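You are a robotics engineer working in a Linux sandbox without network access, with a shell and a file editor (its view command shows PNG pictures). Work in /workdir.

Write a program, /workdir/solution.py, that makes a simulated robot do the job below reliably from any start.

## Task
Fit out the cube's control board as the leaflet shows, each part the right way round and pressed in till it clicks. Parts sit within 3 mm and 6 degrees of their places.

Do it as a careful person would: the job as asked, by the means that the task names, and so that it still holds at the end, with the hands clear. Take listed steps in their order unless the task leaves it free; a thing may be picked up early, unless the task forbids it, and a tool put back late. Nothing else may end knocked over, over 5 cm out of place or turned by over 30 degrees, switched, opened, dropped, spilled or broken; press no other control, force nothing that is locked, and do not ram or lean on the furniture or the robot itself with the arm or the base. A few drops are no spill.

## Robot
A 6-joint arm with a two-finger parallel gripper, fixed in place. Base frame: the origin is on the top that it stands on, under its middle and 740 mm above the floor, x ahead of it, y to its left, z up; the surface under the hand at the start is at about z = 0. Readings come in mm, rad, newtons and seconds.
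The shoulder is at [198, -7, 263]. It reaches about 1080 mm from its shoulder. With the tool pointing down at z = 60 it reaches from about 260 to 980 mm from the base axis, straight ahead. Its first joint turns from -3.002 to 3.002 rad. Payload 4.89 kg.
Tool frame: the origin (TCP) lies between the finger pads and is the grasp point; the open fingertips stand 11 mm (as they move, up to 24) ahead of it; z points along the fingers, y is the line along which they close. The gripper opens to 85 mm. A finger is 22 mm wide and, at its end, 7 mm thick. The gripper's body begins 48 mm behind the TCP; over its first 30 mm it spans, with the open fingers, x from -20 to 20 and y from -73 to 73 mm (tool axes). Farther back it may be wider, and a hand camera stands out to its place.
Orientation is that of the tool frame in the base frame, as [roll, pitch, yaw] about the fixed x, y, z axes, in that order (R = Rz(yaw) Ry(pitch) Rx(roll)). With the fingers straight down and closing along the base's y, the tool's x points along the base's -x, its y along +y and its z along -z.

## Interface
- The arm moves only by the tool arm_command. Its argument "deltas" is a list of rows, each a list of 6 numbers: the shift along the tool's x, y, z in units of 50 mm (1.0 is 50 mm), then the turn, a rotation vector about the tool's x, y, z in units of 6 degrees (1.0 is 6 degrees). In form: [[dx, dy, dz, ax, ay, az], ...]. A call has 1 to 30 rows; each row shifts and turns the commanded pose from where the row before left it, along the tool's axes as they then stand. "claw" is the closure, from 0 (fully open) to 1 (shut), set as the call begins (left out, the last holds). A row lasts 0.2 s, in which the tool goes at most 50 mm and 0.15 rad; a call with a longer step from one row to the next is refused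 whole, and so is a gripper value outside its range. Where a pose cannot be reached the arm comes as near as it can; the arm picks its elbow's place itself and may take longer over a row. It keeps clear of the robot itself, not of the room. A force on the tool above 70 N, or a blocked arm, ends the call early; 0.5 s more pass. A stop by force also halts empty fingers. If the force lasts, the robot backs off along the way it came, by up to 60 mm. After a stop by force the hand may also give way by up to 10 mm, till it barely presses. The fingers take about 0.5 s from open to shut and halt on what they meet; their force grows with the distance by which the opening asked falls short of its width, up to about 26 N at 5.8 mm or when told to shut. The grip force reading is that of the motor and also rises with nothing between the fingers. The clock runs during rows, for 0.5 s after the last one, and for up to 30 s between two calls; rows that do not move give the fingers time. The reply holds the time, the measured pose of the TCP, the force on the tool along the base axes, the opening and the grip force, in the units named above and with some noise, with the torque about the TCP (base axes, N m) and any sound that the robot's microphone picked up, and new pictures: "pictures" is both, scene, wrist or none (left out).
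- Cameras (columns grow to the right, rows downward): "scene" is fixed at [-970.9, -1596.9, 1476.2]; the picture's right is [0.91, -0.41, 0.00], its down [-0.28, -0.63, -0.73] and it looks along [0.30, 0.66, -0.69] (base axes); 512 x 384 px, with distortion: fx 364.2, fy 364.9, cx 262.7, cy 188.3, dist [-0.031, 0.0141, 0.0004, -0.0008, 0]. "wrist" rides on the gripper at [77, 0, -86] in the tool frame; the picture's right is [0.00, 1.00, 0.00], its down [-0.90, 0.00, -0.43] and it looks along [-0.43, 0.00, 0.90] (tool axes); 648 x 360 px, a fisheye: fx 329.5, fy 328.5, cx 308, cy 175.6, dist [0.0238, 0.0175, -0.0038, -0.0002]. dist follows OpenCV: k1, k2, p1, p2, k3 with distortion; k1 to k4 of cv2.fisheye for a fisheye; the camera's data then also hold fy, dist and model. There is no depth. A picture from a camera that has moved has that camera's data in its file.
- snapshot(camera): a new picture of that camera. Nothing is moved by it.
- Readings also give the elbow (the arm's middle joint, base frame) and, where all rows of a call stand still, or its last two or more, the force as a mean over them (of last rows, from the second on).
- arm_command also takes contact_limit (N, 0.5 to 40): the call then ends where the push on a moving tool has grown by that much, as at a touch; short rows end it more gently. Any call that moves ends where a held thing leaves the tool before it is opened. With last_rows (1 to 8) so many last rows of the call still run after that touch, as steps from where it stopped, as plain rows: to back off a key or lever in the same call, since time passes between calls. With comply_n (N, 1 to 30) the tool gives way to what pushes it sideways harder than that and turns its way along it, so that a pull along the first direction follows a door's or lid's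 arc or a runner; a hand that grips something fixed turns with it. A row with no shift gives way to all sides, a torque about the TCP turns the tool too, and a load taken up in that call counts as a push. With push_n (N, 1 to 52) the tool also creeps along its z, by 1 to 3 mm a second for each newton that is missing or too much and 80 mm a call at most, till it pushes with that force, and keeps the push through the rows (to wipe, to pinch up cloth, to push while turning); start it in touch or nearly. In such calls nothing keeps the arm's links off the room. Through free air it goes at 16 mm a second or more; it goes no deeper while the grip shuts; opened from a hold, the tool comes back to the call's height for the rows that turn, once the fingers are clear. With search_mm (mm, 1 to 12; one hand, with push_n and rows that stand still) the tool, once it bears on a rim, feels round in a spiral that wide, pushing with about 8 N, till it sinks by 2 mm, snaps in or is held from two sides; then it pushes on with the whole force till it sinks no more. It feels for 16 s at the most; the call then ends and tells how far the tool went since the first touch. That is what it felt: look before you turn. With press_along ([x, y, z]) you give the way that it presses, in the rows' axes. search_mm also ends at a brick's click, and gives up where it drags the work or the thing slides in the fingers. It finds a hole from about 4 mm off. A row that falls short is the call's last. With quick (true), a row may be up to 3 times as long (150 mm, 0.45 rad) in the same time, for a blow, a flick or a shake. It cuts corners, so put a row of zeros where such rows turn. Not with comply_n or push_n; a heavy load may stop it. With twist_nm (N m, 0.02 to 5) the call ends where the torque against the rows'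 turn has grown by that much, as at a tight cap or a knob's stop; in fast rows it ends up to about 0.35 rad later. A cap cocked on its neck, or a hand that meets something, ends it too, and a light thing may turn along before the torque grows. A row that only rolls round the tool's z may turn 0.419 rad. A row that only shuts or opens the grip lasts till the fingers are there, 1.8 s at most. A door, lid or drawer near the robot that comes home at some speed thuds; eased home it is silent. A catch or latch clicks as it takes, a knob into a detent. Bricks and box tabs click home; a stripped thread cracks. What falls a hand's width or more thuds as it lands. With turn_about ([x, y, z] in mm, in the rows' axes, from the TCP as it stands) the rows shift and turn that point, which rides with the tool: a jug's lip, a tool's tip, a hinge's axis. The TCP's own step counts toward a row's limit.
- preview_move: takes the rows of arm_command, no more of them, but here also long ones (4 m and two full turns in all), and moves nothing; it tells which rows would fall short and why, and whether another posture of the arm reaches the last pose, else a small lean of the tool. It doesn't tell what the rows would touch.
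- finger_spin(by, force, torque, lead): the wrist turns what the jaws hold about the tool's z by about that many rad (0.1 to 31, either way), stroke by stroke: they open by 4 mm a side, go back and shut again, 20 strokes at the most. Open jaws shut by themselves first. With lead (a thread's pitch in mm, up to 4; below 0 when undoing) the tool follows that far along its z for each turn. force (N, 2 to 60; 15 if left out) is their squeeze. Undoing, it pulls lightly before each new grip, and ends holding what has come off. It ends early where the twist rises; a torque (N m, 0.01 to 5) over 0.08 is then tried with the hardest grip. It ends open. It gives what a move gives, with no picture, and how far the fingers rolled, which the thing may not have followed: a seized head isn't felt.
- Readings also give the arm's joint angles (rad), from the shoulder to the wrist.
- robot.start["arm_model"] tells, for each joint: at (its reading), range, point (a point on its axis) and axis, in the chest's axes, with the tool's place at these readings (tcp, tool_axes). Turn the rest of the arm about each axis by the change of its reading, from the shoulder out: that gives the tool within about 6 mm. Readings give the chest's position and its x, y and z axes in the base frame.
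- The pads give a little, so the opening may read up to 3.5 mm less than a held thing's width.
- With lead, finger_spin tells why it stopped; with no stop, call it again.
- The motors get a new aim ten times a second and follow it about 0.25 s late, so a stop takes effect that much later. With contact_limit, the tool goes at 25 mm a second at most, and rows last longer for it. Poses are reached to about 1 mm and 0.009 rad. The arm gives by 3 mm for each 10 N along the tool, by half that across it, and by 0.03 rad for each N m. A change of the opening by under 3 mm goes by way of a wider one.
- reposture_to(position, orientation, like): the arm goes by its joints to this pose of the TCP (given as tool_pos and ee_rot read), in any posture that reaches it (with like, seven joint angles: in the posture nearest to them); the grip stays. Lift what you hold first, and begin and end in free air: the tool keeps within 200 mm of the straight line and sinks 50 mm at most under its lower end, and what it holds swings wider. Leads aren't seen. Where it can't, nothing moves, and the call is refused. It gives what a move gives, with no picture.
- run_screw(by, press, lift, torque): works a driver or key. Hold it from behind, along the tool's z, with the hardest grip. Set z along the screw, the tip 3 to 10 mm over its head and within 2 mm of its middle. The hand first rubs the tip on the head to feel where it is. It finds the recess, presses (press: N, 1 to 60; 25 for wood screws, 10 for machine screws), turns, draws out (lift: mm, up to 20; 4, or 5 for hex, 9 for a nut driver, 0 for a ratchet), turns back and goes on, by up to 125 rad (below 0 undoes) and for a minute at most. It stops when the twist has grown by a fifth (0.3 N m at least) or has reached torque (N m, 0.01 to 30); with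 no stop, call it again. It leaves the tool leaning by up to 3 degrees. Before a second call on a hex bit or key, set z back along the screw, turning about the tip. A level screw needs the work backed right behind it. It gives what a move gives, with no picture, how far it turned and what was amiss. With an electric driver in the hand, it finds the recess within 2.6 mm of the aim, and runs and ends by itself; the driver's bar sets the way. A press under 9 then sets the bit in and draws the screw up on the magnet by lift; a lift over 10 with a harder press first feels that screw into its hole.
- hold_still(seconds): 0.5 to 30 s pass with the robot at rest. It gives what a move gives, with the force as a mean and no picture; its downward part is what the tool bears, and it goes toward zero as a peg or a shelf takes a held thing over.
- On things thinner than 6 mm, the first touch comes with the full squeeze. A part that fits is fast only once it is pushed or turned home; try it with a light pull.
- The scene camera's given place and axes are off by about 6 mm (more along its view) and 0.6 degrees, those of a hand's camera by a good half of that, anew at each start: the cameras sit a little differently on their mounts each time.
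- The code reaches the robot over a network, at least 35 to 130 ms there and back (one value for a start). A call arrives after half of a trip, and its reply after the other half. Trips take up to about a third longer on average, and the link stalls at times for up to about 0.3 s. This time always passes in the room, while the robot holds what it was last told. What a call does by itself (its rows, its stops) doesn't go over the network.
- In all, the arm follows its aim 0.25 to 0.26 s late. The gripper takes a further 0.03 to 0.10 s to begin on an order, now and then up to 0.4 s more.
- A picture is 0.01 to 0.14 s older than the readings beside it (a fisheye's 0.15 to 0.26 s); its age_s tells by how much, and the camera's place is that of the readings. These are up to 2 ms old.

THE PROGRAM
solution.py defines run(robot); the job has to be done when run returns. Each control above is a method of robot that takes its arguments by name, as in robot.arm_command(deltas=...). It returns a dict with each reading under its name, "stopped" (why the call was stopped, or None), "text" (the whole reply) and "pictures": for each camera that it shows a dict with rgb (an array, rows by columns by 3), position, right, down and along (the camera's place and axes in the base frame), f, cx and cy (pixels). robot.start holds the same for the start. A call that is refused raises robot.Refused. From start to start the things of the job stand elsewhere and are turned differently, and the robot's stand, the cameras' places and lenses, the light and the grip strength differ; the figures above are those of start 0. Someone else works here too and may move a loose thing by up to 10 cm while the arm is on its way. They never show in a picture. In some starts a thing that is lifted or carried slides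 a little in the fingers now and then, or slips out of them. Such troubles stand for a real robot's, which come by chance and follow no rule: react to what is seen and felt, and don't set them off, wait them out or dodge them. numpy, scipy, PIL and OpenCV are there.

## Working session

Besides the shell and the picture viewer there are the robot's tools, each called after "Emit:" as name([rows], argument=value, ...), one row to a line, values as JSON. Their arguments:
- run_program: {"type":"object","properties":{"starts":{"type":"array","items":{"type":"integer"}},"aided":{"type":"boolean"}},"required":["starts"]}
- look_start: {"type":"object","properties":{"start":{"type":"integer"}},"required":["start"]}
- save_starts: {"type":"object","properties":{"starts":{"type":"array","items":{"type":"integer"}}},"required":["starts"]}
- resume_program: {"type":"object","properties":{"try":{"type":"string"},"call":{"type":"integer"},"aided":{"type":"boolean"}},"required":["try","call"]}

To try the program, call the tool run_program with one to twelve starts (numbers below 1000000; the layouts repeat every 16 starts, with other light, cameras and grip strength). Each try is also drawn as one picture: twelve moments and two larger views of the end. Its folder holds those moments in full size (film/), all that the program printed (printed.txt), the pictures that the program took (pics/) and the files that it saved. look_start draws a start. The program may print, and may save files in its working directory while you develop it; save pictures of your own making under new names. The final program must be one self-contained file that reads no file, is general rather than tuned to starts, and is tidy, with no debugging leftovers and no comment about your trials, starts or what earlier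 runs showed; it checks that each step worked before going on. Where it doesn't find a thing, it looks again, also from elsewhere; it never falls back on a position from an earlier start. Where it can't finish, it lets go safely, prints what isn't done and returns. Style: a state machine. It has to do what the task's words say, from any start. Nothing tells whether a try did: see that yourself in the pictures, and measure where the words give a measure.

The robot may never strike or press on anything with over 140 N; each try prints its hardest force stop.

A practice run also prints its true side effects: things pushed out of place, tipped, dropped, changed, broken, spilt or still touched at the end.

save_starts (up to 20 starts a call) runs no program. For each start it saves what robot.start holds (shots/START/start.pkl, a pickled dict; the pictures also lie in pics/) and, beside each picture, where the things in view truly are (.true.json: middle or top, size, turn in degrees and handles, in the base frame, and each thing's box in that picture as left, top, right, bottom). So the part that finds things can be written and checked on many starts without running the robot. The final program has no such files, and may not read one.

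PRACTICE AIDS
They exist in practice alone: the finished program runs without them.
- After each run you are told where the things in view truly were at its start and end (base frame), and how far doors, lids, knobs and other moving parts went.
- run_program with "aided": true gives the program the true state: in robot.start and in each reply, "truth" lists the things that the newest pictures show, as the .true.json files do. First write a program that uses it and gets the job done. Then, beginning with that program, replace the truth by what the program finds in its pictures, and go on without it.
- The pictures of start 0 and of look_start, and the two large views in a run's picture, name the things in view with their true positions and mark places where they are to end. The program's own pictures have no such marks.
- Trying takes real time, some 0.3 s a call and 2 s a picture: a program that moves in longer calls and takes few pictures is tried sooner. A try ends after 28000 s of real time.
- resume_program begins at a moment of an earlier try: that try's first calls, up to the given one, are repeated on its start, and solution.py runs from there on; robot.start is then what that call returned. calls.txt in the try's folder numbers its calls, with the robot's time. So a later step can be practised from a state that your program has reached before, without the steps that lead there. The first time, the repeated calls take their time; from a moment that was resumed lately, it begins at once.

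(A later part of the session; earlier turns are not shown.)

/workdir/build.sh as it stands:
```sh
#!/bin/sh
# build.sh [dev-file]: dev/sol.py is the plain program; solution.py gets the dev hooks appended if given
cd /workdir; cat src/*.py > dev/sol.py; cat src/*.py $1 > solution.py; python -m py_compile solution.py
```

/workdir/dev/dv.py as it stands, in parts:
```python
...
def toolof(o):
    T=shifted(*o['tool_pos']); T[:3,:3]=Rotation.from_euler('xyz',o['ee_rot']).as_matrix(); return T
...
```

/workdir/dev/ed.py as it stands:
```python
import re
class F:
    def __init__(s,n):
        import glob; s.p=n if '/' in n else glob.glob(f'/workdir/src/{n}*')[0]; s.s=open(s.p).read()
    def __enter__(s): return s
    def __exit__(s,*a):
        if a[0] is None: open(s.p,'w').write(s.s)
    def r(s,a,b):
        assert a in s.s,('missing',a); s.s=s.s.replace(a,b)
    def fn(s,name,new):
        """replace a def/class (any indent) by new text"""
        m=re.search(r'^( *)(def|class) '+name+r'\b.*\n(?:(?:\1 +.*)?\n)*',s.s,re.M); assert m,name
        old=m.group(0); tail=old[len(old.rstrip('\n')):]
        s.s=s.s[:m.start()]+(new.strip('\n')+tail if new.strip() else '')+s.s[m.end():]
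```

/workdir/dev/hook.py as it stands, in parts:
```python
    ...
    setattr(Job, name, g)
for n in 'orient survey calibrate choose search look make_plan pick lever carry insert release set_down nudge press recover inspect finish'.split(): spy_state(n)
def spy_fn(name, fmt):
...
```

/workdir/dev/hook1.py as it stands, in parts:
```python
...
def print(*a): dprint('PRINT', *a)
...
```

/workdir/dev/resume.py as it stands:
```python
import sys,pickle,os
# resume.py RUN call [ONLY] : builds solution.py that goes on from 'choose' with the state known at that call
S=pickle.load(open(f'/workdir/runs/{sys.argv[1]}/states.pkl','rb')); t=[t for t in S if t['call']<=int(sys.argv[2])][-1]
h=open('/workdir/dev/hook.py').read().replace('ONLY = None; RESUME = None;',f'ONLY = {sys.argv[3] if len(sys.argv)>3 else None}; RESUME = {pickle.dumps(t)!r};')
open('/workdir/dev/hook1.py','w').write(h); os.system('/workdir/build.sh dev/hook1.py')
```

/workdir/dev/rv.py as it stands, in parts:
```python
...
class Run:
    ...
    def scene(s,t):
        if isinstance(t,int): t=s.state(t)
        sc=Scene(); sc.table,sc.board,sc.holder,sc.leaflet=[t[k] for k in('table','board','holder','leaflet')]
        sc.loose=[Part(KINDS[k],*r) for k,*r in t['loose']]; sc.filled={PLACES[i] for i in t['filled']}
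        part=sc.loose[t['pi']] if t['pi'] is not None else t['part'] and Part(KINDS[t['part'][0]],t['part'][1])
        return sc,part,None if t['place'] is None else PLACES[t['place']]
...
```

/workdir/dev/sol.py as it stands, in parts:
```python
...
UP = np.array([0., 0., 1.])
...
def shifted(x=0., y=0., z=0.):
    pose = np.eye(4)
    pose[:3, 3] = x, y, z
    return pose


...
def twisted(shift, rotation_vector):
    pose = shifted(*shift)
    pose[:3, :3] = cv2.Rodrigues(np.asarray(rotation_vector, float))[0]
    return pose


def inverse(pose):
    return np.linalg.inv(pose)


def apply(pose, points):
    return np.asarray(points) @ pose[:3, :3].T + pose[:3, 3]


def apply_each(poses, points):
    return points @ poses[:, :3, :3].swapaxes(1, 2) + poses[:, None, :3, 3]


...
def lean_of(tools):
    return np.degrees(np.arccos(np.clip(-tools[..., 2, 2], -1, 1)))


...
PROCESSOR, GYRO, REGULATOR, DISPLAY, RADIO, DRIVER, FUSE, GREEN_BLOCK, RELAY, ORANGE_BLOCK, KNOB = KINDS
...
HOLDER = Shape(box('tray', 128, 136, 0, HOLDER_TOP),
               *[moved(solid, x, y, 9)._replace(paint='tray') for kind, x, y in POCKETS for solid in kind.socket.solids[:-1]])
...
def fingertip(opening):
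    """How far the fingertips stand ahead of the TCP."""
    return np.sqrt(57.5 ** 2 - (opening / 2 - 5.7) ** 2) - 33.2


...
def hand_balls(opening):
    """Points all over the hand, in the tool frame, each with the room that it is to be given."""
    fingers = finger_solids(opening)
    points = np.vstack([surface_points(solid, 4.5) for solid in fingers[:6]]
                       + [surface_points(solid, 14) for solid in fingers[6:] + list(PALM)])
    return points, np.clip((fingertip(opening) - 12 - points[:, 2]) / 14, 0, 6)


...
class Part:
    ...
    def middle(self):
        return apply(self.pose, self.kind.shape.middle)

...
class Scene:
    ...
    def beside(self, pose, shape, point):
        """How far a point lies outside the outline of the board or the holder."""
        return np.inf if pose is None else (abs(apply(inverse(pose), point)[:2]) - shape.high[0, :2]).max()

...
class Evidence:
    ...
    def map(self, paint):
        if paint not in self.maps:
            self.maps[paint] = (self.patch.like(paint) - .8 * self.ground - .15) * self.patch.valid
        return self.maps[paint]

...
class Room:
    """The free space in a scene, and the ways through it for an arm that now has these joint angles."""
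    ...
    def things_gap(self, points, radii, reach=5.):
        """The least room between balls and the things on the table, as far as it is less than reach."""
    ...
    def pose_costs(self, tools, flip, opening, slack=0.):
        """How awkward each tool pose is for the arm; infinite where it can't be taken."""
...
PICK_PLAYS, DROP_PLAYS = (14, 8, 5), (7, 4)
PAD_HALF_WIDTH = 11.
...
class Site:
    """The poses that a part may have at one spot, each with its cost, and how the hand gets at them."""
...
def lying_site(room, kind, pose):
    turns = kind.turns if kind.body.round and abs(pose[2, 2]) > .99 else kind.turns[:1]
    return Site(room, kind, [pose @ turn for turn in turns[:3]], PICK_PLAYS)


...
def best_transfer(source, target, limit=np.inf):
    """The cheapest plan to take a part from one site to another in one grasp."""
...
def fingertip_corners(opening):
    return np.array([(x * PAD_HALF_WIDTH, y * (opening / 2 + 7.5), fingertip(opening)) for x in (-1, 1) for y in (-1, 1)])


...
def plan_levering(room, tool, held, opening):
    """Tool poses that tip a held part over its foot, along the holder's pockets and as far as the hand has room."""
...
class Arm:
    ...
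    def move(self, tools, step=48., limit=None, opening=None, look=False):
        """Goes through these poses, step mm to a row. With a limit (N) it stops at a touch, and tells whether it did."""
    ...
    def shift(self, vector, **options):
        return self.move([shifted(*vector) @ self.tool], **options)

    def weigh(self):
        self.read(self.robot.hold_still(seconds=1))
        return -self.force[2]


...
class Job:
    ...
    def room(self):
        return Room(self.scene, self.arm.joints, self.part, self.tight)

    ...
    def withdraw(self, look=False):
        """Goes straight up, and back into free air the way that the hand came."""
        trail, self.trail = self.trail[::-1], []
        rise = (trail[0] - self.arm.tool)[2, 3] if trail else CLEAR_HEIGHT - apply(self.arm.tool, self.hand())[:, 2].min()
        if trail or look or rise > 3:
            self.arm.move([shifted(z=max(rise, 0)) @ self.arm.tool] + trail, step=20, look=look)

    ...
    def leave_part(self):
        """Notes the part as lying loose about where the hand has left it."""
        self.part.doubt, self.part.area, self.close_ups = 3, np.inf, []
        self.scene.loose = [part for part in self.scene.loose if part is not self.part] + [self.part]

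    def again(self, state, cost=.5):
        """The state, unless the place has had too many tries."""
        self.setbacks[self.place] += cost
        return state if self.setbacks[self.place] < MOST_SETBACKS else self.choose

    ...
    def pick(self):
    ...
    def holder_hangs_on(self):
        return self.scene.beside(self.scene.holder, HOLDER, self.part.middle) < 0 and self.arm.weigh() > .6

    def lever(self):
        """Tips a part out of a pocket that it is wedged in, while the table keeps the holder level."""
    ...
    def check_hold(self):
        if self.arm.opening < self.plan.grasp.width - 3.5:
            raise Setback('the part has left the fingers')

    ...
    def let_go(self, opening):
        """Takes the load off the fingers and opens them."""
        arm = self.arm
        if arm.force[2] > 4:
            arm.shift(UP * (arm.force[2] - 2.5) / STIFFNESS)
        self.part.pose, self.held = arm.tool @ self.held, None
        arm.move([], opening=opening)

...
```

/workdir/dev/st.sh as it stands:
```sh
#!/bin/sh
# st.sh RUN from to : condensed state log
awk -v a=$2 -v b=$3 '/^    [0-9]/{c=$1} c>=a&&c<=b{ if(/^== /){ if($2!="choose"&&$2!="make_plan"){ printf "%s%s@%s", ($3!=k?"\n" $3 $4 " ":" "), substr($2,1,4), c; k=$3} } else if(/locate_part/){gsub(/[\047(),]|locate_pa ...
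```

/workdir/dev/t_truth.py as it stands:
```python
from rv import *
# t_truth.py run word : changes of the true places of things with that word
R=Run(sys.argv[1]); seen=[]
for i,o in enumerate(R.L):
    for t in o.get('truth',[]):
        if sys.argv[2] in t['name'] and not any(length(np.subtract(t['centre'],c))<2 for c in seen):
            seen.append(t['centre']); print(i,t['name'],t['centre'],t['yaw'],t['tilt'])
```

Emit:
resume_program(try="020_start15", call=15, aided=true)

```text
start 15: the program ran to its end; ended at 491 s after 87 calls; force stops 0; side effects: none; picture: runs/022_start15/film.png
truly, at the start (base frame, mm): control board middle [250.0, -430.0, 19.0], turned -90.0 degrees; black processor module middle [84.0, -240.0, 7.0], turned 158.0 degrees; green regulator module middle [175.0, -173.0, 11.0], turned -102.0 degrees; purple gyro module middle [312.0, 13.0, 7.0], turned 61.0 degrees; blue radio module middle [372.0, -218.0, 7.0], turned 15.0 degrees; white display module middle [318.0, -111.0, 8.0], turned -94.0 degrees; red driver module middle [460.0, -144.0, 13.0], turned 48.0 degrees; red driver module middle [374.0, -340.0, 13.0], turned 16.0 degrees; red driver module middle [447.0, -74.0, 13.0], turned -16.0 degrees; green terminal block middle [363.0, -659.0, 12.0], turned -147.0 degrees; green terminal block middle [475.0, -744.0, 7.0], turned 146.0 degrees; teal relay middle [383.0, -594.0, 13.0], turned 88.0 degrees; grey knob middle [374.0, -503.0, 8.0], turned 13.0 degrees; leaflet middle [509.0, -424.0, 133.0], turned -91.0 degrees
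truly, at the end (base frame, mm): control board middle [250.0, -430.0, 19.0], turned -90.0 degrees; black processor module middle [84.0, -240.0, 7.0], turned 158.0 degrees; green regulator module middle [175.0, -173.0, 11.0], turned -102.0 degrees; blue radio module middle [372.0, -218.0, 7.0], turned 15.0 degrees; white display module middle [318.0, -111.0, 8.0], turned -94.0 degrees; red driver module middle [460.0, -144.0, 13.0], turned 48.0 degrees; red driver module middle [374.0, -340.0, 13.0], turned 16.0 degrees; yellow fuse middle [84.0, -454.0, 2.0], turned 90.0 degrees; yellow fuse middle [457.0, -694.0, 2.0], turned 171.0 degrees; yellow fuse middle [101.0, -592.0, 2.0], turned 159.0 degrees; green terminal block middle [363.0, -659.0, 12.0], turned -147.0 degrees; green terminal block middle [475.0, -744.0, 7.0], turned 146.0 degrees; green terminal block middle [30.0, -474.0, 7.0], turned 141.0 degrees; orange terminal block middle [317.0, -452.0, 29.0], turned -91.0 degrees; teal relay middle [383.0, -594.0, 13.0], turned 88.0 degrees; grey knob middle [51.0, -580.0, 8.0], turned -70.0 degrees
open [0, 1, 2, 3, 4, 5, 6, 7, 8, 9, 10, 11, 12, 13, 14, 16, 17, 18] real 567 calls 87 t 491.2 cpu 172
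```

```bash
cd /workdir && awk '/^    [0-9]/{c=$1} c>=8&&c<=22' runs/022_start15/dev.txt | cut -c1-130; cd dev; sh st.sh 022_start15 22 200; python t_truth.py 022_start15 orange | cut -d' ' -f1,5- | tr '\n' ';'; python t_truth.py 022_start15 holder
```

```text
    8 141.5 2  [228.4, -691.7, 48.5] [0.01, 0.08, 0.37] w 12.4    
    9 143.0 4  [228.9, -692.2, 89.4] [0.4, 0.9, -1.0] w 12.4    
    10 144.6 0  [228.9, -692.2, 89.3] [0.13, 0.01, -2.25] w 12.2    
== lever (15, 'orange block') call 10 cpu 44
    11 150.8 27 L15 [225.7, -669.7, 44.7] [-1.7, 0.3, 1.6] w 12.2    
    12 152.3 4  [226.0, -670.5, 61.8] [-0.4, 0.5, -2.3] w 12.2    
    13 153.9 0  [226.1, -670.4, 61.8] [-0.2, -0.08, -1.87] w 12.2    
    14 157.4 12 L8 [225.7, -671.3, 43.0] [0.4, -0.5, 0.1] w 12.2  stopped in row 12  
    15 158.7 2  [225.9, -670.1, 43.2] [0.21, -0.02, -0.15] w 18.0    
    16 159.7 2  [224.9, -669.7, 77.4] [-1.4, 0.5, -0.2] w 18.0    
== look (15, 'orange block') call 16 cpu 44
    17 164.3 18  [227.6, -682.7, 94.2] [-0.03, 0.1, 0.11] w 85.1 PIC   
   locate_part ([229.7, -696.0, 22.0], -171.7, 'tilt', 0, 'q', 0.53, 1)
== look (15, 'orange block') call 17 cpu 46
    18 171.0 21  [224.6, -704.6, 86.5] [-0.1, -0.01, -0.09] w 85.1 PIC   
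   locate_part ([230.8, -698.9, 23.6], 8.6, 'tilt', 24, 'q', 0.71, 2)
== look (15, 'orange block') call 18 cpu 54
    19 185.9 28  [239.7, -699.9, 89.5] [-0.4, -0.9, -0.2] w 85.1    
    20 187.5 5  [241.6, -698.9, 89.1] [0.06, 0.18, 0.21] w 85.1 PIC   
   locate_part ([230.7, -699.0, 23.5], 8.1, 'tilt', 25, 'q', 0.7, 3)
== make_plan (15, 'orange block') call 20 cpu 66
plan direct 0.9 flip 1 lean 10.0 15.0 w 11.9 h 10.5 open 25.9 18.9 way 3 3
== pick (15, 'orange block') call 20 cpu 67
    21 204.5 20  [228.4, -687.8, 89.1] [0.18, 0.24, 0.1] w 25.7 PIC   
   locate_part ([230.7, -699.0, 23.5], 8.2, 'tilt', 25, 'q', 0.7, 4)
    22 221.7 8 L6 [228.3, -688.3, 51.7] [-0.3, 0.3, 0.1] w 25.7    

(15,'orange leve@26 look@32 { [233.6 -709.7 22.0] 97.9 180 q 0.46 1} look@33 { [232.9 -705.0 23.6] 8.6 32 q 0.72 2} look@34 { [232.7 -705.2 24.0] 8.3 33 q 0.71 3} <direct 1.1 15.0/18.0> pick@36 { [232.7 -705.2 23.9] 8.7 33 q 0.72 4} leve@42 look@48 { [234.3 -711.3 22.0] -172.3 180 q 0.67 1} look@49 { [234.2 -708.7 25.0] 10.8 47 q 0.71 2} look@50 { [234.2 -708.6 24.8] 10.6 47 q 0.71 3} <direct 1.5 25.0/22.0> pick@52 { [234.2 -708.6 24.8] 10.3 47 q 0.71 4} leve@58 look@64 { [236.9 -718.7 22.0] -167.3 0 q -0.78 1} !look the orange block is not where it ! reco@65 sear@65 sear@66 sear@67 look@69 { [217.6 -628.0 6.9] 10.7 90 q 0.65 1} <direct 5.2 45.0/45.0> pick@70 { [217.6 -628.1 6.9] 10.8 90 q 0.67 2} carr@75 inse@77 rele@79
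Nonecall insp@81 fini@86
0 [230.0, -697.0, 23.0] 7.0 0;9 [230.0, -697.0, 64.0] 6.0 1;11 [229.0, -691.0, 30.0] 7.0 42;12 [229.0, -691.0, 47.0] 7.0 42;14 [229.0, -692.0, 28.0] 7.0 43;15 [230.0, -699.0, 23.0] 7.0 26;27 [230.0, -695.0, 30.0] 8.0 57;28 [230.0, -696.0, 48.0] 8.0 57;31 [233.0, -705.0, 23.0] 8.0 34;41 [233.0, -706.0, 64.0] 8.0 34;43 [233.0, -702.0, 29.0] 9.0 63;44 [232.0, -703.0, 48.0] 9.0 63;47 [234.0, -708.0, 24.0] 9.0 48;57 [235.0, -708.0, 63.0] 10.0 46;59 [233.0, -707.0, 29.0] 10.0 67;60 [234.0, -707.0, 49.0] 10.0 67;62 [233.0, -707.0, 27.0] 10.0 67;63 [218.0, -628.0, 7.0] 11.0 90;75 [218.0, -629.0, 59.0] 12.0 90;76 [270.0, -534.0, 67.0] 156.0 49;77 [317.0, -452.0, 63.0] -91.0 1;78 [316.0, -452.0, 40.0] -91.0 1;79 [317.0, -452.0, 29.0] -91.0 1;3 connector holder [237.0, -735.0, 9.0] -79.0 0
9 connector holder [237.0, -735.0, 47.0] -80.0 4
10 connector holder [237.0, -734.0, 43.0] -80.0 10
11 connector holder [237.0, -734.0, 33.0] -79.0 23
12 connector holder [237.0, -735.0, 50.0] -80.0 22
14 connector holder [237.0, -736.0, 27.0] -80.0 17
15 connector holder [238.0, -741.0, 9.0] -79.0 0
25 connector holder [238.0, -740.0, 48.0] -80.0 2
27 connector holder [238.0, -740.0, 35.0] -80.0 25
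28 connector holder [238.0, -741.0, 53.0] -80.0 25
30 connector holder [239.0, -741.0, 32.0] -79.0 22
31 connector holder [241.0, -748.0, 9.0] -79.0 0
41 connector holder [241.0, -748.0, 48.0] -79.0 1
43 connector holder [243.0, -748.0, 31.0] -77.0 21
44 connector holder [243.0, -749.0, 49.0] -76.0 20
45 connector holder [243.0, -749.0, 47.0] -76.0 19
46 connector holder [244.0, -749.0, 24.0] -76.0 14
47 connector holder [244.0, -752.0, 9.0] -76.0 0
57 connector holder [246.0, -751.0, 45.0] -75.0 3
59 connector holder [245.0, -754.0, 22.0] -75.0 11
60 connector holder [245.0, -754.0, 42.0] -75.0 10
61 connector holder [245.0, -754.0, 40.0] -75.0 9
62 connector holder [243.0, -754.0, 16.0] -77.0 6
63 connector holder [244.0, -755.0, 9.0] -77.0 0
```

```bash
cd /workdir/dev && python - <<'E'
from ed import F
with F('70') as f:
    f.fn('plan_levering','''def plan_levering(room, pose, held, opening):
    """Tool poses that tip a held part over its foot, along the holder's pockets and as far as the hand has room."""
    def is_free(tool):
        return room.things_gap(apply(tool, points), radii / 2) > 0 and room.pose_costs(tool[None], np.sign(room.joints[4]), opening) < np.inf

    (points, radii), foot, holder = hand_balls(opening), apply(pose, 3 * UP), room.scene.holder
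    inward, start, options = -np.sign(apply(inverse(holder), foot)[0]), pose @ inverse(held), []
    for side in (1, -1):
        way = [twisted(foot + 7 * angle * UP, side * angle * holder[:3, 1]) @ shifted(*-foot) @ start for angle in np.arange(.1, 1.3, .05)]
        way = [start, *itertools.takewhile(is_free, way)]
        options.append(((way[-1] @ held)[2, 2] - .1 * side * inward, way))
    return min(options, key=lambda option: option[0])[1]
''')
with F('90') as f:
    f.r('''        tools = plan_levering(self.room(), shifted(z=7) @ part.pose @ inverse(self.held), self.held, self.plan.grasp.width)
        arm.move(tools, step=3, limit=15)
''','''        arm.move(plan_levering(self.room(), self.part.pose, self.held, self.plan.grasp.width), step=3, limit=20)
''')
    f.r('''        arm, part = self.arm, self.part
        arm.move(plan_lev''','''        arm = self.arm
        arm.move(plan_lev''')
    f.r("arm.shift(-23 * UP, step=2, limit=8)","arm.shift(-25 * UP, step=2, limit=10)")
E
python - <<'E'
from rv import *
R=Run('022_start15')
for t in R.S:
    if t['name']=='lever':
        sc,part,place=R.scene(t); w=plan_levering(Room(sc,t['joints'],part),part.pose,t['held'],11.9); print(len(w),(w[-1]@t['held'])[:3,2],lean_of(w[-1]),sc.holder[:3,0])
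E
python resume.py 020_start15 14 "{15}"
```

```text
14 [ 0.12 -0.62  0.77] 39.989875894366456 [ 0.19 -0.98  0.  ]
9 [-0.15  0.76  0.64] 35.89195279529485 [ 0.19 -0.98  0.  ]
10 [-0.15  0.87  0.47] 44.065874049669425 [ 0.19 -0.98  0.  ]
7 [-0.17  0.91  0.39] 45.77906682169219 [ 0.19 -0.98  0.  ]
```

Emit:
resume_program(try="020_start15", call=15, aided=true)

```text
start 15: the program ran to its end; ended at 659 s after 138 calls; force stops 0; side effects: none; picture: runs/023_start15/film.png
truly, at the start (base frame, mm): control board middle [250.0, -430.0, 19.0], turned -90.0 degrees; black processor module middle [84.0, -240.0, 7.0], turned 158.0 degrees; green regulator module middle [175.0, -173.0, 11.0], turned -102.0 degrees; purple gyro module middle [312.0, 13.0, 7.0], turned 61.0 degrees; blue radio module middle [372.0, -218.0, 7.0], turned 15.0 degrees; white display module middle [318.0, -111.0, 8.0], turned -94.0 degrees; red driver module middle [460.0, -144.0, 13.0], turned 48.0 degrees; red driver module middle [374.0, -340.0, 13.0], turned 16.0 degrees; red driver module middle [447.0, -74.0, 13.0], turned -16.0 degrees; green terminal block middle [363.0, -659.0, 12.0], turned -147.0 degrees; green terminal block middle [475.0, -744.0, 7.0], turned 146.0 degrees; teal relay middle [383.0, -594.0, 13.0], turned 88.0 degrees; grey knob middle [374.0, -503.0, 8.0], turned 13.0 degrees; leaflet middle [509.0, -424.0, 133.0], turned -91.0 degrees
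truly, at the end (base frame, mm): control board middle [250.0, -430.0, 19.0], turned -90.0 degrees; black processor module middle [84.0, -240.0, 7.0], turned 158.0 degrees; green regulator module middle [175.0, -173.0, 11.0], turned -102.0 degrees; purple gyro module middle [312.0, 13.0, 7.0], turned 61.0 degrees; blue radio module middle [372.0, -218.0, 7.0], turned 15.0 degrees; white display module middle [318.0, -111.0, 8.0], turned -94.0 degrees; red driver module middle [460.0, -144.0, 13.0], turned 48.0 degrees; red driver module middle [374.0, -340.0, 13.0], turned 16.0 degrees; red driver module middle [447.0, -74.0, 13.0], turned -16.0 degrees; yellow fuse middle [84.0, -454.0, 2.0], turned 90.0 degrees; yellow fuse middle [101.0, -592.0, 2.0], turned 159.0 degrees; green terminal block middle [363.0, -659.0, 12.0], turned -147.0 degrees; green terminal block middle [475.0, -744.0, 7.0], turned 146.0 degrees; green terminal block middle [30.0, -474.0, 7.0], turned 141.0 degrees; orange terminal block middle [234.0, -710.0, 22.0], turned 17.0 degrees; teal relay middle [383.0, -594.0, 13.0], turned 88.0 degrees
open [0, 1, 2, 3, 4, 5, 6, 7, 8, 9, 10, 11, 12, 13, 14, 15, 16, 17, 18] real 597 calls 138 t 658.6 cpu 205
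```

```bash
cd /workdir/dev; sh st.sh 023_start15 8 200; python t_truth.py 023_start15 orange | cut -d' ' -f1,5- | tr '\n' ';'; python t_truth.py 023_start15 holder | cut -d' ' -f1,4- | tr '\n' ';'
```

```text
(15,'orange leve@10 look@16 { [230.8 -706.3 16.0] 66.4 90 q 0.79 1} look@17 { [229.6 -701.9 22.3] 9.4 29 q 0.76 2} look@18 { [229.7 -701.9 22.4] 9.9 31 q 0.75 3} <direct 1.0 15.0/16.0> pick@20 { [229.7 -702.0 22.4] 9.3 30 q 0.75 4} leve@26 look@32 { [230.1 -710.2 16.0] 80.2 90 q 0.79 1} look@33 { [229.4 -705.9 23.5] -166.6 56 q 0.68 2} look@34 { [229.4 -706.5 22.2] 12.4 42 q 0.76 3} <direct 1.2 20.0/22.0> pick@36 { [229.4 -706.5 22.3] 12.1 42 q 0.77 4} leve@42 look@48 { [230.3 -711.0 16.9] 12.9 90 q 0.83 1} look@49 { [229.9 -708.9 23.0] 13.3 57 q 0.77 2} look@50 { [230.1 -709.5 21.8] 14.0 51 q 0.78 3} <direct 1.4 30.0/20.0> pick@52 { [230.0 -709.6 21.9] 14.1 51 q 0.78 4} leve@58 look@64 { [229.4 -712.1 16.9] 13.2 90 q 0.83 1} look@65 { [229.6 -710.6 21.9] 16.5 56 q 0.8 2} look@66 { [229.5 -710.7 21.9] 15.5 56 q 0.78 3} <direct 1.7 35.0/20.0> pick@68 { [229.6 -710.8 22.0] 15.1 56 q 0.79 4} leve@75 look@81 { [231.7 -711.9 16.9] 13.5 90 q 0.83 1} look@82 { [231.5 -710.6 21.7] 14.4 57 q 0.79 2} look@83 { [231.6 -710.7 21.7] 15.4 56 q 0.78 3} <direct 1.6 35.0/21.0> pick@85 { [231.6 -710.7 21.7] 15.3 56 q 0.79 4} leve@92 look@98 { [233.5 -712.5 16.9] 14.2 90 q 0.83 1} look@99 { [233.4 -711.0 21.8] 15.4 57 q 0.8 2} look@100 { [233.6 -711.1 22.0] 16.4 56 q 0.78 3} <direct 1.7 35.0/21.0> pick@102 { [233.6 -711.1 22.0] 16.0 56 q 0.79 4} leve@109 look@115 { [233.1 -712.8 16.9] 14.6 90 q 0.83 1} look@116 { [233.2 -711.3 22.0] 17.5 56 q 0.81 2} look@117 { [233.2 -711.2 22.0] 16.9 56 q 0.79 3} <direct 1.7 35.0/21.0> pick@119 { [233.2 -711.3 22.0] 16.7 56 q 0.79 4} leve@126
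Nonecall insp@132 fini@137
0 [230.0, -697.0, 23.0] 7.0 0;9 [231.0, -696.0, 63.0] 6.0 1;11 [230.0, -702.0, 27.0] 8.0 32;12 [230.0, -703.0, 46.0] 8.0 32;14 [230.0, -702.0, 22.0] 8.0 32;25 [230.0, -700.0, 62.0] 10.0 32;27 [230.0, -706.0, 22.0] 11.0 42;28 [230.0, -706.0, 41.0] 10.0 42;41 [230.0, -706.0, 62.0] 12.0 42;43 [229.0, -709.0, 21.0] 13.0 50;44 [229.0, -708.0, 40.0] 13.0 51;57 [230.0, -709.0, 61.0] 14.0 50;59 [230.0, -712.0, 22.0] 14.0 55;60 [229.0, -711.0, 42.0] 14.0 56;74 [228.0, -710.0, 59.0] 15.0 55;77 [232.0, -711.0, 41.0] 15.0 56;79 [232.0, -711.0, 21.0] 15.0 56;94 [234.0, -711.0, 41.0] 15.0 55;96 [234.0, -711.0, 22.0] 15.0 56;108 [234.0, -711.0, 61.0] 16.0 55;125 [232.0, -709.0, 60.0] 16.0 56;3 [237.0, -735.0, 9.0] -79.0 0;9 [238.0, -734.0, 46.0] -80.0 4;10 [238.0, -733.0, 42.0] -80.0 9;11 [237.0, -735.0, 12.0] -79.0 3;12 [236.0, -735.0, 29.0] -79.0 6;13 [236.0, -734.0, 25.0] -79.0 11;33 [236.0, -738.0, 9.0] -78.0 0;49 [237.0, -740.0, 9.0] -77.0 0;82 [239.0, -741.0, 9.0] -76.0 0;99 [241.0, -741.0, 9.0] -76.0 0;
```

```bash
cd /workdir/dev && python - <<'E'
from ed import F
with F('70') as f:
    f.fn('plan_levering','''def plan_levering(room, pose, held, opening):
    """Tool poses that tip a held part over its foot, along the holder's pockets and as far as the hand has room."""
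    def tipped(angle):
        tool = twisted(foot, angle * holder[:3, 1]) @ shifted(*-foot) @ pose @ inverse(held)
        return shifted(z=3 * abs(angle) + max(HOLDER.high[-1, 2] - apply(tool, fingertip_corners(opening))[:, 2].min(), 0)) @ tool

    def is_free(tool):
        return room.things_gap(apply(tool, points), radii / 2) > 0 and room.pose_costs(tool[None], np.sign(room.joints[4]), opening) < np.inf

    (points, radii), foot, holder = hand_balls(opening), apply(pose, 3 * UP), room.scene.holder
    inward = -np.sign(apply(inverse(holder), foot)[0])
    ways = [[tipped(0), *itertools.takewhile(is_free, map(tipped, side * np.arange(.1, 1.3, .05)))] for side in (inward, -inward)]
    return ways[0] if (ways[0][-1] @ held)[2, 2] < (ways[1][-1] @ held)[2, 2] + .15 else ways[1]
''')
E
python - <<'E'
from rv import *
R=Run('023_start15')
for t in R.S:
    if t['name']=='lever':
        sc,part,place=R.scene(t); w=plan_levering(Room(sc,t['joints'],part),part.pose,t['held'],11.9); print(len(w),(w[-1]@t['held'])[:3,2:].T.ravel(),lean_of(w[-1]))
E
```

```text
14 [   0.11   -0.62    0.77  229.13 -694.02   14.38] 39.807573203924555
8 [   0.15   -0.79    0.6   228.33 -694.31   19.74] 37.66962020202983
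6 [   0.18   -0.84    0.51  227.36 -697.41   17.85] 37.58014576202559
2 [   0.2    -0.81    0.55  227.63 -699.82   15.67] 36.21052759715295
1 [   0.21   -0.8     0.57  226.92 -700.76   16.05] 35.70166023316319
1 [   0.21   -0.8     0.56  228.95 -700.64   15.83] 34.89755648350744
1 [   0.22   -0.8     0.56  230.8  -700.99   16.11] 35.1342373005115
1 [   0.23   -0.8     0.55  230.25 -701.16   16.24] 35.02876714959017
```

```bash
cd /workdir/dev && python - <<'E'
from ed import F
with F('10') as f:
    f.r('''def inverse(pose):''','''def part_way(a, b, share):
    change = inverse(a) @ b
    return a @ twisted(share * change[:3, 3], share * Rotation.from_matrix(change[:3, :3]).as_rotvec())


def inverse(pose):''')
with F('50') as f:
    f.r("    jammed: bool = False\n","    jammed: bool = False  # in a socket\n    wedged: bool = False  # in the holder\n")
with F('70') as f:
    f.fn('plan_levering','''def plan_levering(room, part):
    """A plan that tips a part over its foot, along the holder's pockets and as far as there is room; best toward the holder's middle."""
    foot, holder = apply(part.pose, 3 * UP), room.scene.holder
    inward, angles = -np.sign(apply(inverse(holder), foot)[0]) * holder[:3, 1], np.radians(np.arange(-85, 86, 10))
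    poses = np.array([twisted(foot + 4 * abs(angle) * UP, angle * inward) @ shifted(*-foot) @ part.pose for angle in angles])
    tipped = Site(room, part.kind, poses, DROP_PLAYS, 25 * abs(poses[:, 2, 2] - .1) + 4 * (angles < 0))
    return best_transfer(lying_site(room, part.kind, part.pose), tipped)
''')
    f.fn('fingertip_corners','')
    f.r('''    corners = apply_each(tools, fingertip_corners(0))
''','''    corners = apply_each(tools, np.array([(x, y, fingertip(0)) for x in (-PAD_HALF_WIDTH, PAD_HALF_WIDTH) for y in (-7.5, 7.5)]))
''')
    f.r('''    kind = part.kind
    source, socket =''','''    if part.wedged:
        return plan_levering(room, part), False
    kind = part.kind
    source, socket =''')
with F('90') as f:
    f.r('''        self.withdraw()
        self.check_hold()
        if self.holder_hangs_on():
            return self.lever
        return self.carry if self.to_socket else self.set_down
''','''        return self.lever if part.wedged else self.lift
''')
    f.fn('holder_hangs_on','')
    f.fn('lever','''    def lever(self):
        """Tips a part out of the pocket that it is wedged in, while the table keeps the holder level."""
        tipped = self.plan.drop.tool @ self.held
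        self.arm.move([part_way(self.part.pose, tipped, share) @ inverse(self.held) for share in np.arange(1, 13) / 12], limit=20)
        self.part.pose, self.to_socket = self.arm.tool @ self.held, True
        self.trail = [shifted(*shift) @ self.arm.tool for shift in self.plan.drop.way[:-1]]
        return self.lift

    def lift(self):
        """Lifts the part, and feels that it came along and that the holder didn't."""
        arm, part, trail = self.arm, self.part, self.trail
        self.withdraw()
        self.check_hold()
        levered, part.wedged = part.wedged, self.scene.beside(self.scene.holder, HOLDER, part.middle) < 0 and arm.weigh() > .7
        if not part.wedged:
            return self.carry if self.to_socket and not levered else self.set_down
        self.trail = trail
        arm.move(trail + [part.pose @ inverse(self.held)], step=3, limit=12)
        self.let_go(self.plan.pick.opening)
        self.leave_part()
        self.withdraw()
        return self.again(self.look, 1)
''')
E
sed -i "s/pick lever carry/pick lever lift carry/" hook.py
python - <<'E'
from rv import *
R=Run('023_start15')
for t in [t for t in R.S if t['name']=='lever'][:4]:
        t0=time.time(); sc,part,place=R.scene(t); p=plan_levering(Room(sc,t['joints'],part),part); print(p.cost,(p.drop.tool@inverse(p.grasp.tool))[:3,2:].T.ravel(),lean_of(p.pick.tool),lean_of(p.drop.tool),p.grasp.width,time.time()-t0)
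E
python resume.py 020_start15 14 "{15}"
```

```text
6.769279956487592 [   0.18   -0.95    0.27  228.94 -693.05   19.02] 40.26240744603692 34.830672080389135 11.9 1.2176384925842285
2.221969446855743 [   0.19   -0.98    0.08  228.22 -693.73   18.77] 20.30037232500708 34.75824122950758 11.9 1.1002352237701416
3.069009920823995 [   0.21   -0.98    0.05  227.28 -697.01   19.32] 14.834819442672252 30.169008699059447 11.9 1.9418325424194336
2.140332011903249 [   0.23   -0.97    0.07  227.54 -699.34   19.25] 4.951499768853952 30.093752506606815 11.9 1.5505552291870117
```

Emit:
resume_program(try="020_start15", call=15, aided=true)

```text
start 15: the program ran to its end; ended at 644 s after 128 calls; force stops 0; side effects: none; picture: runs/024_start15/film.png
truly, at the start (base frame, mm): control board middle [250.0, -430.0, 19.0], turned -90.0 degrees; black processor module middle [84.0, -240.0, 7.0], turned 158.0 degrees; green regulator module middle [175.0, -173.0, 11.0], turned -102.0 degrees; purple gyro module middle [312.0, 13.0, 7.0], turned 61.0 degrees; blue radio module middle [372.0, -218.0, 7.0], turned 15.0 degrees; white display module middle [318.0, -111.0, 8.0], turned -94.0 degrees; red driver module middle [460.0, -144.0, 13.0], turned 48.0 degrees; red driver module middle [374.0, -340.0, 13.0], turned 16.0 degrees; red driver module middle [447.0, -74.0, 13.0], turned -16.0 degrees; green terminal block middle [363.0, -659.0, 12.0], turned -147.0 degrees; green terminal block middle [475.0, -744.0, 7.0], turned 146.0 degrees; teal relay middle [383.0, -594.0, 13.0], turned 88.0 degrees; grey knob middle [374.0, -503.0, 8.0], turned 13.0 degrees; leaflet middle [509.0, -424.0, 133.0], turned -91.0 degrees
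truly, at the end (base frame, mm): control board middle [250.0, -430.0, 19.0], turned -90.0 degrees; black processor module middle [84.0, -240.0, 7.0], turned 158.0 degrees; green regulator module middle [175.0, -173.0, 11.0], turned -102.0 degrees; purple gyro module middle [312.0, 13.0, 7.0], turned 61.0 degrees; white display module middle [318.0, -111.0, 8.0], turned -94.0 degrees; red driver module middle [374.0, -340.0, 13.0], turned 16.0 degrees; red driver module middle [447.0, -74.0, 13.0], turned -16.0 degrees; yellow fuse middle [84.0, -454.0, 2.0], turned 90.0 degrees; yellow fuse middle [457.0, -694.0, 2.0], turned 171.0 degrees; yellow fuse middle [101.0, -592.0, 2.0], turned 159.0 degrees; green terminal block middle [363.0, -659.0, 12.0], turned -147.0 degrees; green terminal block middle [475.0, -744.0, 7.0], turned 146.0 degrees; green terminal block middle [30.0, -474.0, 7.0], turned 141.0 degrees; orange terminal block middle [317.0, -452.0, 29.0], turned -90.0 degrees; teal relay middle [383.0, -594.0, 13.0], turned 88.0 degrees; grey knob middle [51.0, -580.0, 8.0], turned -70.0 degrees
open [0, 1, 2, 3, 4, 5, 6, 7, 8, 9, 10, 11, 12, 13, 14, 16, 17, 18] real 633 calls 128 t 644.1 cpu 231
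```

```bash
cd /workdir/dev; sh st.sh 024_start15 8 200 | cut -c1-1200; python t_truth.py 024_start15 orange | cut -d' ' -f1,5- | tr '\n' ';'; python t_truth.py 024_start15 holder | cut -d' ' -f1,4- | tr '\n' ';'; cat ../src/40_camera.py | sed -n 1,85p
```

```text
(15,'orange lift@8 look@13 { [228.7 -697.4 22.0] 8.1 0 q 0.73 1} look@14 { [228.6 -696.7 23.6] 8.2 2 q 0.7 2} look@15 { [228.7 -696.6 23.6] 7.8 2 q 0.69 3} <STAGE 7.1 40.0/35.0> pick@17 { [228.5 -696.7 23.5] 8.5 2 q 0.68 4} leve@21 lift@22 look@27 { [232.8 -713.6 16.0] 25.4 90 q 0.78 1} look@28 { [231.9 -708.8 22.3] 8.5 26 q 0.76 2} look@29 { [231.8 -708.7 22.3] 8.7 27 q 0.75 3} <STAGE 3.3 20.0/35.0> pick@31 { [231.8 -708.8 22.3] 9.3 27 q 0.76 4} leve@35 lift@36 look@41 { [232.5 -718.5 18.9] -168.1 90 q 0.74 1} look@42 { [232.0 -716.0 22.8] 11.3 33 q 0.77 2} look@43 { [232.0 -716.0 22.6] 11.1 33 q 0.76 3} <STAGE 5.0 40.0/5.0> pick@45 { [232.1 -716.0 22.8] 11.3 34 q 0.77 4} leve@49 lift@50 look@55 { [232.7 -722.4 16.9] 12.5 90 q 0.83 1} look@56 { [232.2 -719.6 23.3] 13.5 57 q 0.75 2} look@57 { [232.5 -720.5 22.0] 14.2 48 q 0.77 3} <STAGE 2.8 35.0/2.0> pick@59 { [232.4 -720.4 21.9] 14.7 48 q 0.79 4} leve@63 lift@64 look@69 { [233.1 -726.3 16.9] 12.2 90 q 0.83 1} look@70 { [233.1 -724.5 21.5] 14.5 61 q 0.81 2} look@71 { [233.0 -724.5 21.5] 14.1 61 q 0.79 3} <STAGE 2.4 25.0/2.0> pick@73 { [233.0 -724.5 21.4] 14.1 60 q 0.79 4} leve@77 lift@78 look@83 { [233.1 -729.0 16.9] 12.9 90 q 0.83
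Nonecall insp@122 fini@127
0 [230.0, -697.0, 23.0] 7.0 0;9 [230.0, -696.0, 63.0] 6.0 0;21 [228.0, -697.0, 23.0] 8.0 1;22 [232.0, -709.0, 22.0] 9.0 29;23 [231.0, -708.0, 55.0] 9.0 29;36 [233.0, -716.0, 22.0] 10.0 36;37 [234.0, -716.0, 63.0] 10.0 36;39 [232.0, -716.0, 24.0] 10.0 35;50 [233.0, -721.0, 21.0] 13.0 48;51 [234.0, -721.0, 58.0] 13.0 48;64 [233.0, -725.0, 21.0] 14.0 60;65 [233.0, -725.0, 60.0] 13.0 61;91 [232.0, -727.0, 21.0] 14.0 72;93 [233.0, -725.0, 58.0] 13.0 90;95 [91.0, -679.0, 60.0] 0.0 92;96 [89.0, -680.0, 14.0] 0.0 93;97 [91.0, -681.0, 8.0] 0.0 92;105 [91.0, -681.0, 58.0] 0.0 90;106 [118.0, -598.0, 63.0] -132.0 23;107 [90.0, -518.0, 65.0] -150.0 1;108 [90.0, -520.0, 20.0] -150.0 0;109 [90.0, -520.0, 12.0] -150.0 0;117 [90.0, -519.0, 63.0] -150.0 1;118 [317.0, -450.0, 64.0] -90.0 0;119 [317.0, -453.0, 40.0] -90.0 1;120 [317.0, -452.0, 29.0] -90.0 0;3 [237.0, -735.0, 9.0] -79.0 0;9 [237.0, -734.0, 46.0] -80.0 4;10 [237.0, -733.0, 42.0] -80.0 9;22 [239.0, -742.0, 9.0] -78.0 0;23 [239.0, -742.0, 40.0] -78.0 2;24 [239.0, -741.0, 37.0] -78.0 7;36 [241.0, -748.0, 9.0] -77.0 0;37 [242.0, -747.0, 47.0] -77.0 4;38 [241.0, -747.0, 44.0] -77.0 9;50 [240.0, -752.0, 9.0] -77.0 0;51 [241.0, -752.0, 42.0] -77.0 4;52 [241.0, -751.0, 37.0] -76.0 11;64 [240.0, -755.0, 9.0] -77.0 0;65 [239.0, -754.0, 43.0] -77.0 6;66 [239.0, -751.0, 34.0] -76.0 19;79 [237.0, -751.0, 38.0] -79.0 15;80 [236.0, -749.0, 33.0] -80.0 23;81 [237.0, -756.0, 9.0] -81.0 0;92 [236.0, -754.0, 9.0] -81.0 0;

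# ------------------------------------------------------------------------------------ pictures

def local_mean(image, weights, reach, fallback=1e-3):
    """For each pixel, the weighted mean of the image within about reach pixels of it."""
    size, shrink = image.shape[1::-1], min(2 / reach, 1)
    sums = cv2.resize(np.dstack([image * weights[..., None], weights]), None, None, shrink, shrink, cv2.INTER_AREA)
    sums = blur(sums, reach * shrink) + F32(fallback) * sums.mean((0, 1))
    return cv2.resize(sums[..., :3] / sums[..., 3:], size)


class Picture:
    """A wrist picture. lens holds the corrections of the camera's mount and optics, shared by all."""

    def __init__(self, data, lens, tool, joints, opening):
        self.data, self.lens, self.tool, self.joints, self.opening = data, lens, tool, joints, opening

    def camera(self, lens=None):
        lens = self.lens if lens is None else lens
        return self.tool @ CAMERA @ twisted(lens[:3], lens[3:6] / 100)

    @property
    def eye(self):
        return self.camera()[:3, 3]

    def project(self, points, lens=None):
        lens, data = self.lens if lens is None else lens, self.data
        seen = apply(inverse(self.camera(lens)), points)
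        off_axis = np.maximum(length(seen[..., :2]), 1e-9)
        angle = np.minimum(np.arctan2(off_axis, seen[..., 2]), 1.7)
        spread = angle * (np.polyval([*data['dist'][::-1], 1], angle ** 2) + lens[9] / 100 * angle ** 2)
        focal = np.array([data['f'], data['fy']]) + lens[6]
        return seen[..., :2] * (spread / off_axis)[..., None] * focal + (data['cx'] + lens[7], data['cy'] + lens[8])

    def sample(self, points):
        """The colours at a grid of points, and where these aren't hidden by the robot."""
        pixels = self.project(points).astype(F32)
        colours = cv2.remap(self.colours, pixels, None, cv2.INTER_CUBIC, borderMode=cv2.BORDER_REPLICATE)
        return np.maximum(colours, 0), cv2.remap(self.unhidden, pixels, None, cv2.INTER_NEAREST).astype(F32)

    def shows(self, points):
        pixels = self.project(points).astype(F32).reshape(1, -1, 2)
        return cv2.remap(self.unhidden, pixels, None, cv2.INTER_NEAREST).reshape(np.shape(points)[:-1]) > 0

    def unhidden(self):
        mask = np.ones(self.data['rgb'].shape[:2], np.uint8)
        bodies = [(self.tool, solid) for solid in finger_solids(self.opening)] + [(np.eye(4), PLATE)]
        for pose, solid in bodies:
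            outline = self.project(apply(pose, surface_points(solid, max(np.subtract(solid.high, solid.low)) / 4)))
            cv2.fillConvexPoly(mask, cv2.convexHull(outline.round().astype(np.int32)), 0)
        centres = np.vstack([link_centres(self.joints), MAST_CENTRES])
        radii = np.r_[LINK_RADII, np.full(len(MAST_CENTRES), MAST_RADIUS + 8)]
        sizes = self.data['f'] * 1.1 * np.arcsin(np.minimum(radii / length(centres - self.eye), 1))
        ahead = apply(inverse(self.camera()), centres)[:, 2] > 0
        for pixel, size in zip(self.project(centres[ahead]).astype(int), sizes[ahead]):
            cv2.circle(mask, pixel.tolist(), int(size), 0, -1)
        return cv2.erode(mask, np.ones((3, 3) if self.lens.any() else (15, 15)), borderValue=0)

    def colours(self):
        """The picture with its colour cast and its wide shadows evened out, so that the table has its usual colour."""
        pixels = self.data['rgb'].astype(F32)
        red, green, blue = np.moveaxis(np.log(blur(pixels, 1) + 1), -1, 0)
        table = (abs(blue - red - .4) < .28) & (abs(green - red - .62 * (blue - red)) < .09) & (pixels[..., 1] > 25)
        if table.mean() < .02:
            return pixels
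        pixels *= TABLE_COLOUR / np.median(pixels[table], axis=0)
        light = local_mean(pixels, likeness(pixels, 'table') * table, 25, .05)[..., 1:2] / F32(TABLE_COLOUR[1])
        return pixels / np.clip(light, .4, 1.4) ** .8

    def usual_green(self):
        """For each pixel, how green the board is round it."""
        green = likeness(self.colours, 'green') * (self.colours @ GREENNESS > 15) + F32(1e-6)
        return np.maximum(local_mean(self.colours, green, 40) @ GREENNESS, 15)


class Patch:
    """The part of a picture round a point, as a pinhole camera aimed at that point would show it."""

    def __init__(self, picture, point, radius, step):
        camera = picture.camera()
        self.picture, self.eye, self.step = picture, camera[:3, 3], step
```

```bash
cd /workdir && awk '/^    [0-9]/{c=$1} (c>=21&&c<=22)||(c>=35&&c<=36)||(c>=49&&c<=50)||/^plan/' runs/024_start15/dev.txt | cut -c1-130 | head -18; cd dev; python - <<'E'
from rv import *
R=Run('024_start15')
for i in (21,22,35,36,49,50): print(i,lean_of(toolof(R.L[i])).round(),R.L[i]['torque'])
for t in [t for t in R.S if t['name']=='lever'][:3]:
    print(apply(t['held'],ORANGE_BLOCK.shape.corners[0].mean(0)))
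R=Run('022_start15')
for t in [t for t in R.S if t['name']=='lever'][:3]:
    print(apply(t['held'],ORANGE_BLOCK.shape.corners[0].mean(0)))
E
```

```text
plan direct 0.6 flip 1 lean 1.0 1.0 w 11.9 h 12.5 open 25.9 18.9 way 3 3
plan STAGE 7.1 flip 1 lean 40.0 35.0 w 11.9 h 8.5 open 25.9 18.9 way 3 3
    21 186.3 2  [226.1, -681.0, 45.2] [-0.08, -0.18, 0.32] w 12.4    
== lever (15, 'orange block') call 21 cpu 54
    22 189.4 12 L20 [234.7, -721.8, 47.3] [-0.4, -1.3, 7.1] w 12.1    
== lift (15, 'orange block') call 22 cpu 54
plan STAGE 3.3 flip 1 lean 20.0 35.0 w 11.9 h 10.5 open 25.9 18.9 way 3 3
    35 253.7 2  [230.9, -697.9, 47.8] [0.12, -0.14, 0.17] w 12.0    
== lever (15, 'orange block') call 35 cpu 82
    36 257.0 12 L20 [236.0, -724.9, 48.9] [0.0, -0.3, -2.4] w 12.0  stopped in row 12  
== lift (15, 'orange block') call 36 cpu 82
plan STAGE 5.0 flip 1 lean 40.0 5.0 w 11.9 h 8.5 open 25.9 18.9 way 3 3
    49 325.4 2  [230.5, -703.4, 46.9] [-0.01, 0.72, 0.31] w 12.6    
== lever (15, 'orange block') call 49 cpu 112
    50 328.4 12 L20 [234.6, -725.7, 48.7] [0.6, 1.8, 7.3] w 12.1    
== lift (15, 'orange block') call 50 cpu 112
plan STAGE 2.8 flip 1 lean 35.0 2.0 w 11.9 h 8.5 open 25.9 18.9 way 3 3
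plan STAGE 2.4 flip 1 lean 25.0 2.0 w 11.9 h 6.5 open 25.9 18.9 way 3 3
21 40.0 [0.01, -0.01, -0.05]
22 35.0 [0.02, 0.03, -0.01]
35 20.0 [0.01, 0.01, 0.0]
36 31.0 [0.09, 0.0, 0.01]
49 40.0 [0.05, -0.02, -0.03]
50 5.0 [-0.04, -0.05, 0.09]
[-1.06 -0.   23.12]
[-4.74  0.   24.5 ]
[ 1.13 -0.   25.31]
[-5.09 -0.   20.2 ]
[-5.53  0.   21.24]
[ 1.98 -0.   21.  ]
```

```bash
cd /workdir/dev && python - <<'E'
from ed import F
with F('90') as f:
    f.r('''        """Tips a part out of the pocket that it is wedged in, while the table keeps the holder level."""
        tipped = self.plan.drop.tool @ self.held
        self.arm.move([part_way(self.part.pose, tipped, share) @ inverse(self.held) for share in np.arange(1, 13) / 12], limit=20)
''','''        """Tips a part slowly out of the pocket that it is wedged in, while the table keeps the holder level."""
        tipped = self.plan.drop.tool @ self.held
        self.arm.move([part_way(self.part.pose, tipped, share) @ inverse(self.held) for share in np.linspace(0, 1, 140)], limit=20)
''')
E
python resume.py 020_start15 14 "{15}"
```

```text
(no output)
```

Emit:
resume_program(try="020_start15", call=15, aided=true)

```text
start 15: the program ran to its end; ended at 441 s after 81 calls; force stops 0; side effects: none; picture: runs/025_start15/film.png
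truly, at the start (base frame, mm): control board middle [250.0, -430.0, 19.0], turned -90.0 degrees; black processor module middle [84.0, -240.0, 7.0], turned 158.0 degrees; green regulator module middle [175.0, -173.0, 11.0], turned -102.0 degrees; purple gyro module middle [312.0, 13.0, 7.0], turned 61.0 degrees; blue radio module middle [372.0, -218.0, 7.0], turned 15.0 degrees; white display module middle [318.0, -111.0, 8.0], turned -94.0 degrees; red driver module middle [460.0, -144.0, 13.0], turned 48.0 degrees; red driver module middle [374.0, -340.0, 13.0], turned 16.0 degrees; red driver module middle [447.0, -74.0, 13.0], turned -16.0 degrees; green terminal block middle [363.0, -659.0, 12.0], turned -147.0 degrees; green terminal block middle [475.0, -744.0, 7.0], turned 146.0 degrees; teal relay middle [383.0, -594.0, 13.0], turned 88.0 degrees; grey knob middle [374.0, -503.0, 8.0], turned 13.0 degrees; leaflet middle [509.0, -424.0, 133.0], turned -91.0 degrees
truly, at the end (base frame, mm): control board middle [250.0, -430.0, 19.0], turned -90.0 degrees; black processor module middle [84.0, -240.0, 7.0], turned 158.0 degrees; green regulator module middle [175.0, -173.0, 11.0], turned -102.0 degrees; blue radio module middle [372.0, -218.0, 7.0], turned 15.0 degrees; white display module middle [318.0, -111.0, 8.0], turned -94.0 degrees; red driver module middle [374.0, -340.0, 13.0], turned 16.0 degrees; yellow fuse middle [84.0, -454.0, 2.0], turned 90.0 degrees; yellow fuse middle [457.0, -694.0, 2.0], turned 171.0 degrees; yellow fuse middle [101.0, -592.0, 2.0], turned 159.0 degrees; green terminal block middle [363.0, -659.0, 12.0], turned -147.0 degrees; green terminal block middle [475.0, -744.0, 7.0], turned 146.0 degrees; green terminal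 block middle [30.0, -474.0, 7.0], turned 141.0 degrees; orange terminal block middle [317.0, -452.0, 29.0], turned -90.0 degrees; teal relay middle [383.0, -594.0, 13.0], turned 88.0 degrees; grey knob middle [51.0, -580.0, 8.0], turned -70.0 degrees; grey knob middle [30.0, -626.0, 8.0], turned -26.0 degrees
open [0, 1, 2, 3, 4, 5, 6, 7, 8, 9, 10, 11, 12, 13, 14, 16, 17, 18] real 369 calls 81 t 440.8 cpu 108
```

```bash
cd /workdir/dev; sh st.sh 025_start15 8 200 | sed 's/{[^}]*}//g' | cut -c1-700; python t_truth.py 025_start15 orange | cut -d' ' -f1,5- | tr '\n' ';' | cut -c1-600; python t_truth.py 025_start15 holder | cut -d' ' -f1,4- | tail -1
```

```text
(15,'orange lift@8 look@13  look@14  look@15  <STAGE 6.6 40.0/35.0> pick@17  leve@21 lift@26 look@31  look@32  look@33  <STAGE 2.6 5.0/20.0> pick@35  leve@39 lift@44 set_@46 look@51  <STAGE 3.4 40.0/50.0> pick@52  lift@57 set_@58 look@64  <direct 0.8 5.0/5.0> pick@65  lift@69 carr@70 inse@71 rele@73
Nonecall insp@75 fini@80
0 [230.0, -697.0, 23.0] 7.0 0;9 [230.0, -696.0, 63.0] 6.0 1;22 [230.0, -701.0, 24.0] 8.0 14;24 [229.0, -703.0, 23.0] 9.0 43;25 [230.0, -703.0, 21.0] 9.0 58;27 [230.0, -704.0, 59.0] 9.0 73;42 [228.0, -702.0, 21.0] 11.0 84;45 [228.0, -702.0, 60.0] 11.0 91;47 [90.0, -679.0, 59.0] 30.0 93;48 [91.0, -680.0, 15.0] 31.0 93;49 [91.0, -680.0, 8.0] 31.0 92;59 [89.0, -534.0, 63.0] 144.0 13;60 [90.0, -520.0, 63.0] 150.0 1;61 [90.0, -520.0, 20.0] 150.0 1;62 [90.0, -519.0, 12.0] 151.0 0;71 [316.0, -453.0, 65.0] -90.0 0;72 [316.0, -452.0, 40.0] -90.0 0;73 [317.0, -452.0, 29.0] -90.0 1;
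42 [234.0, -730.0, 9.0] -81.0 0
```

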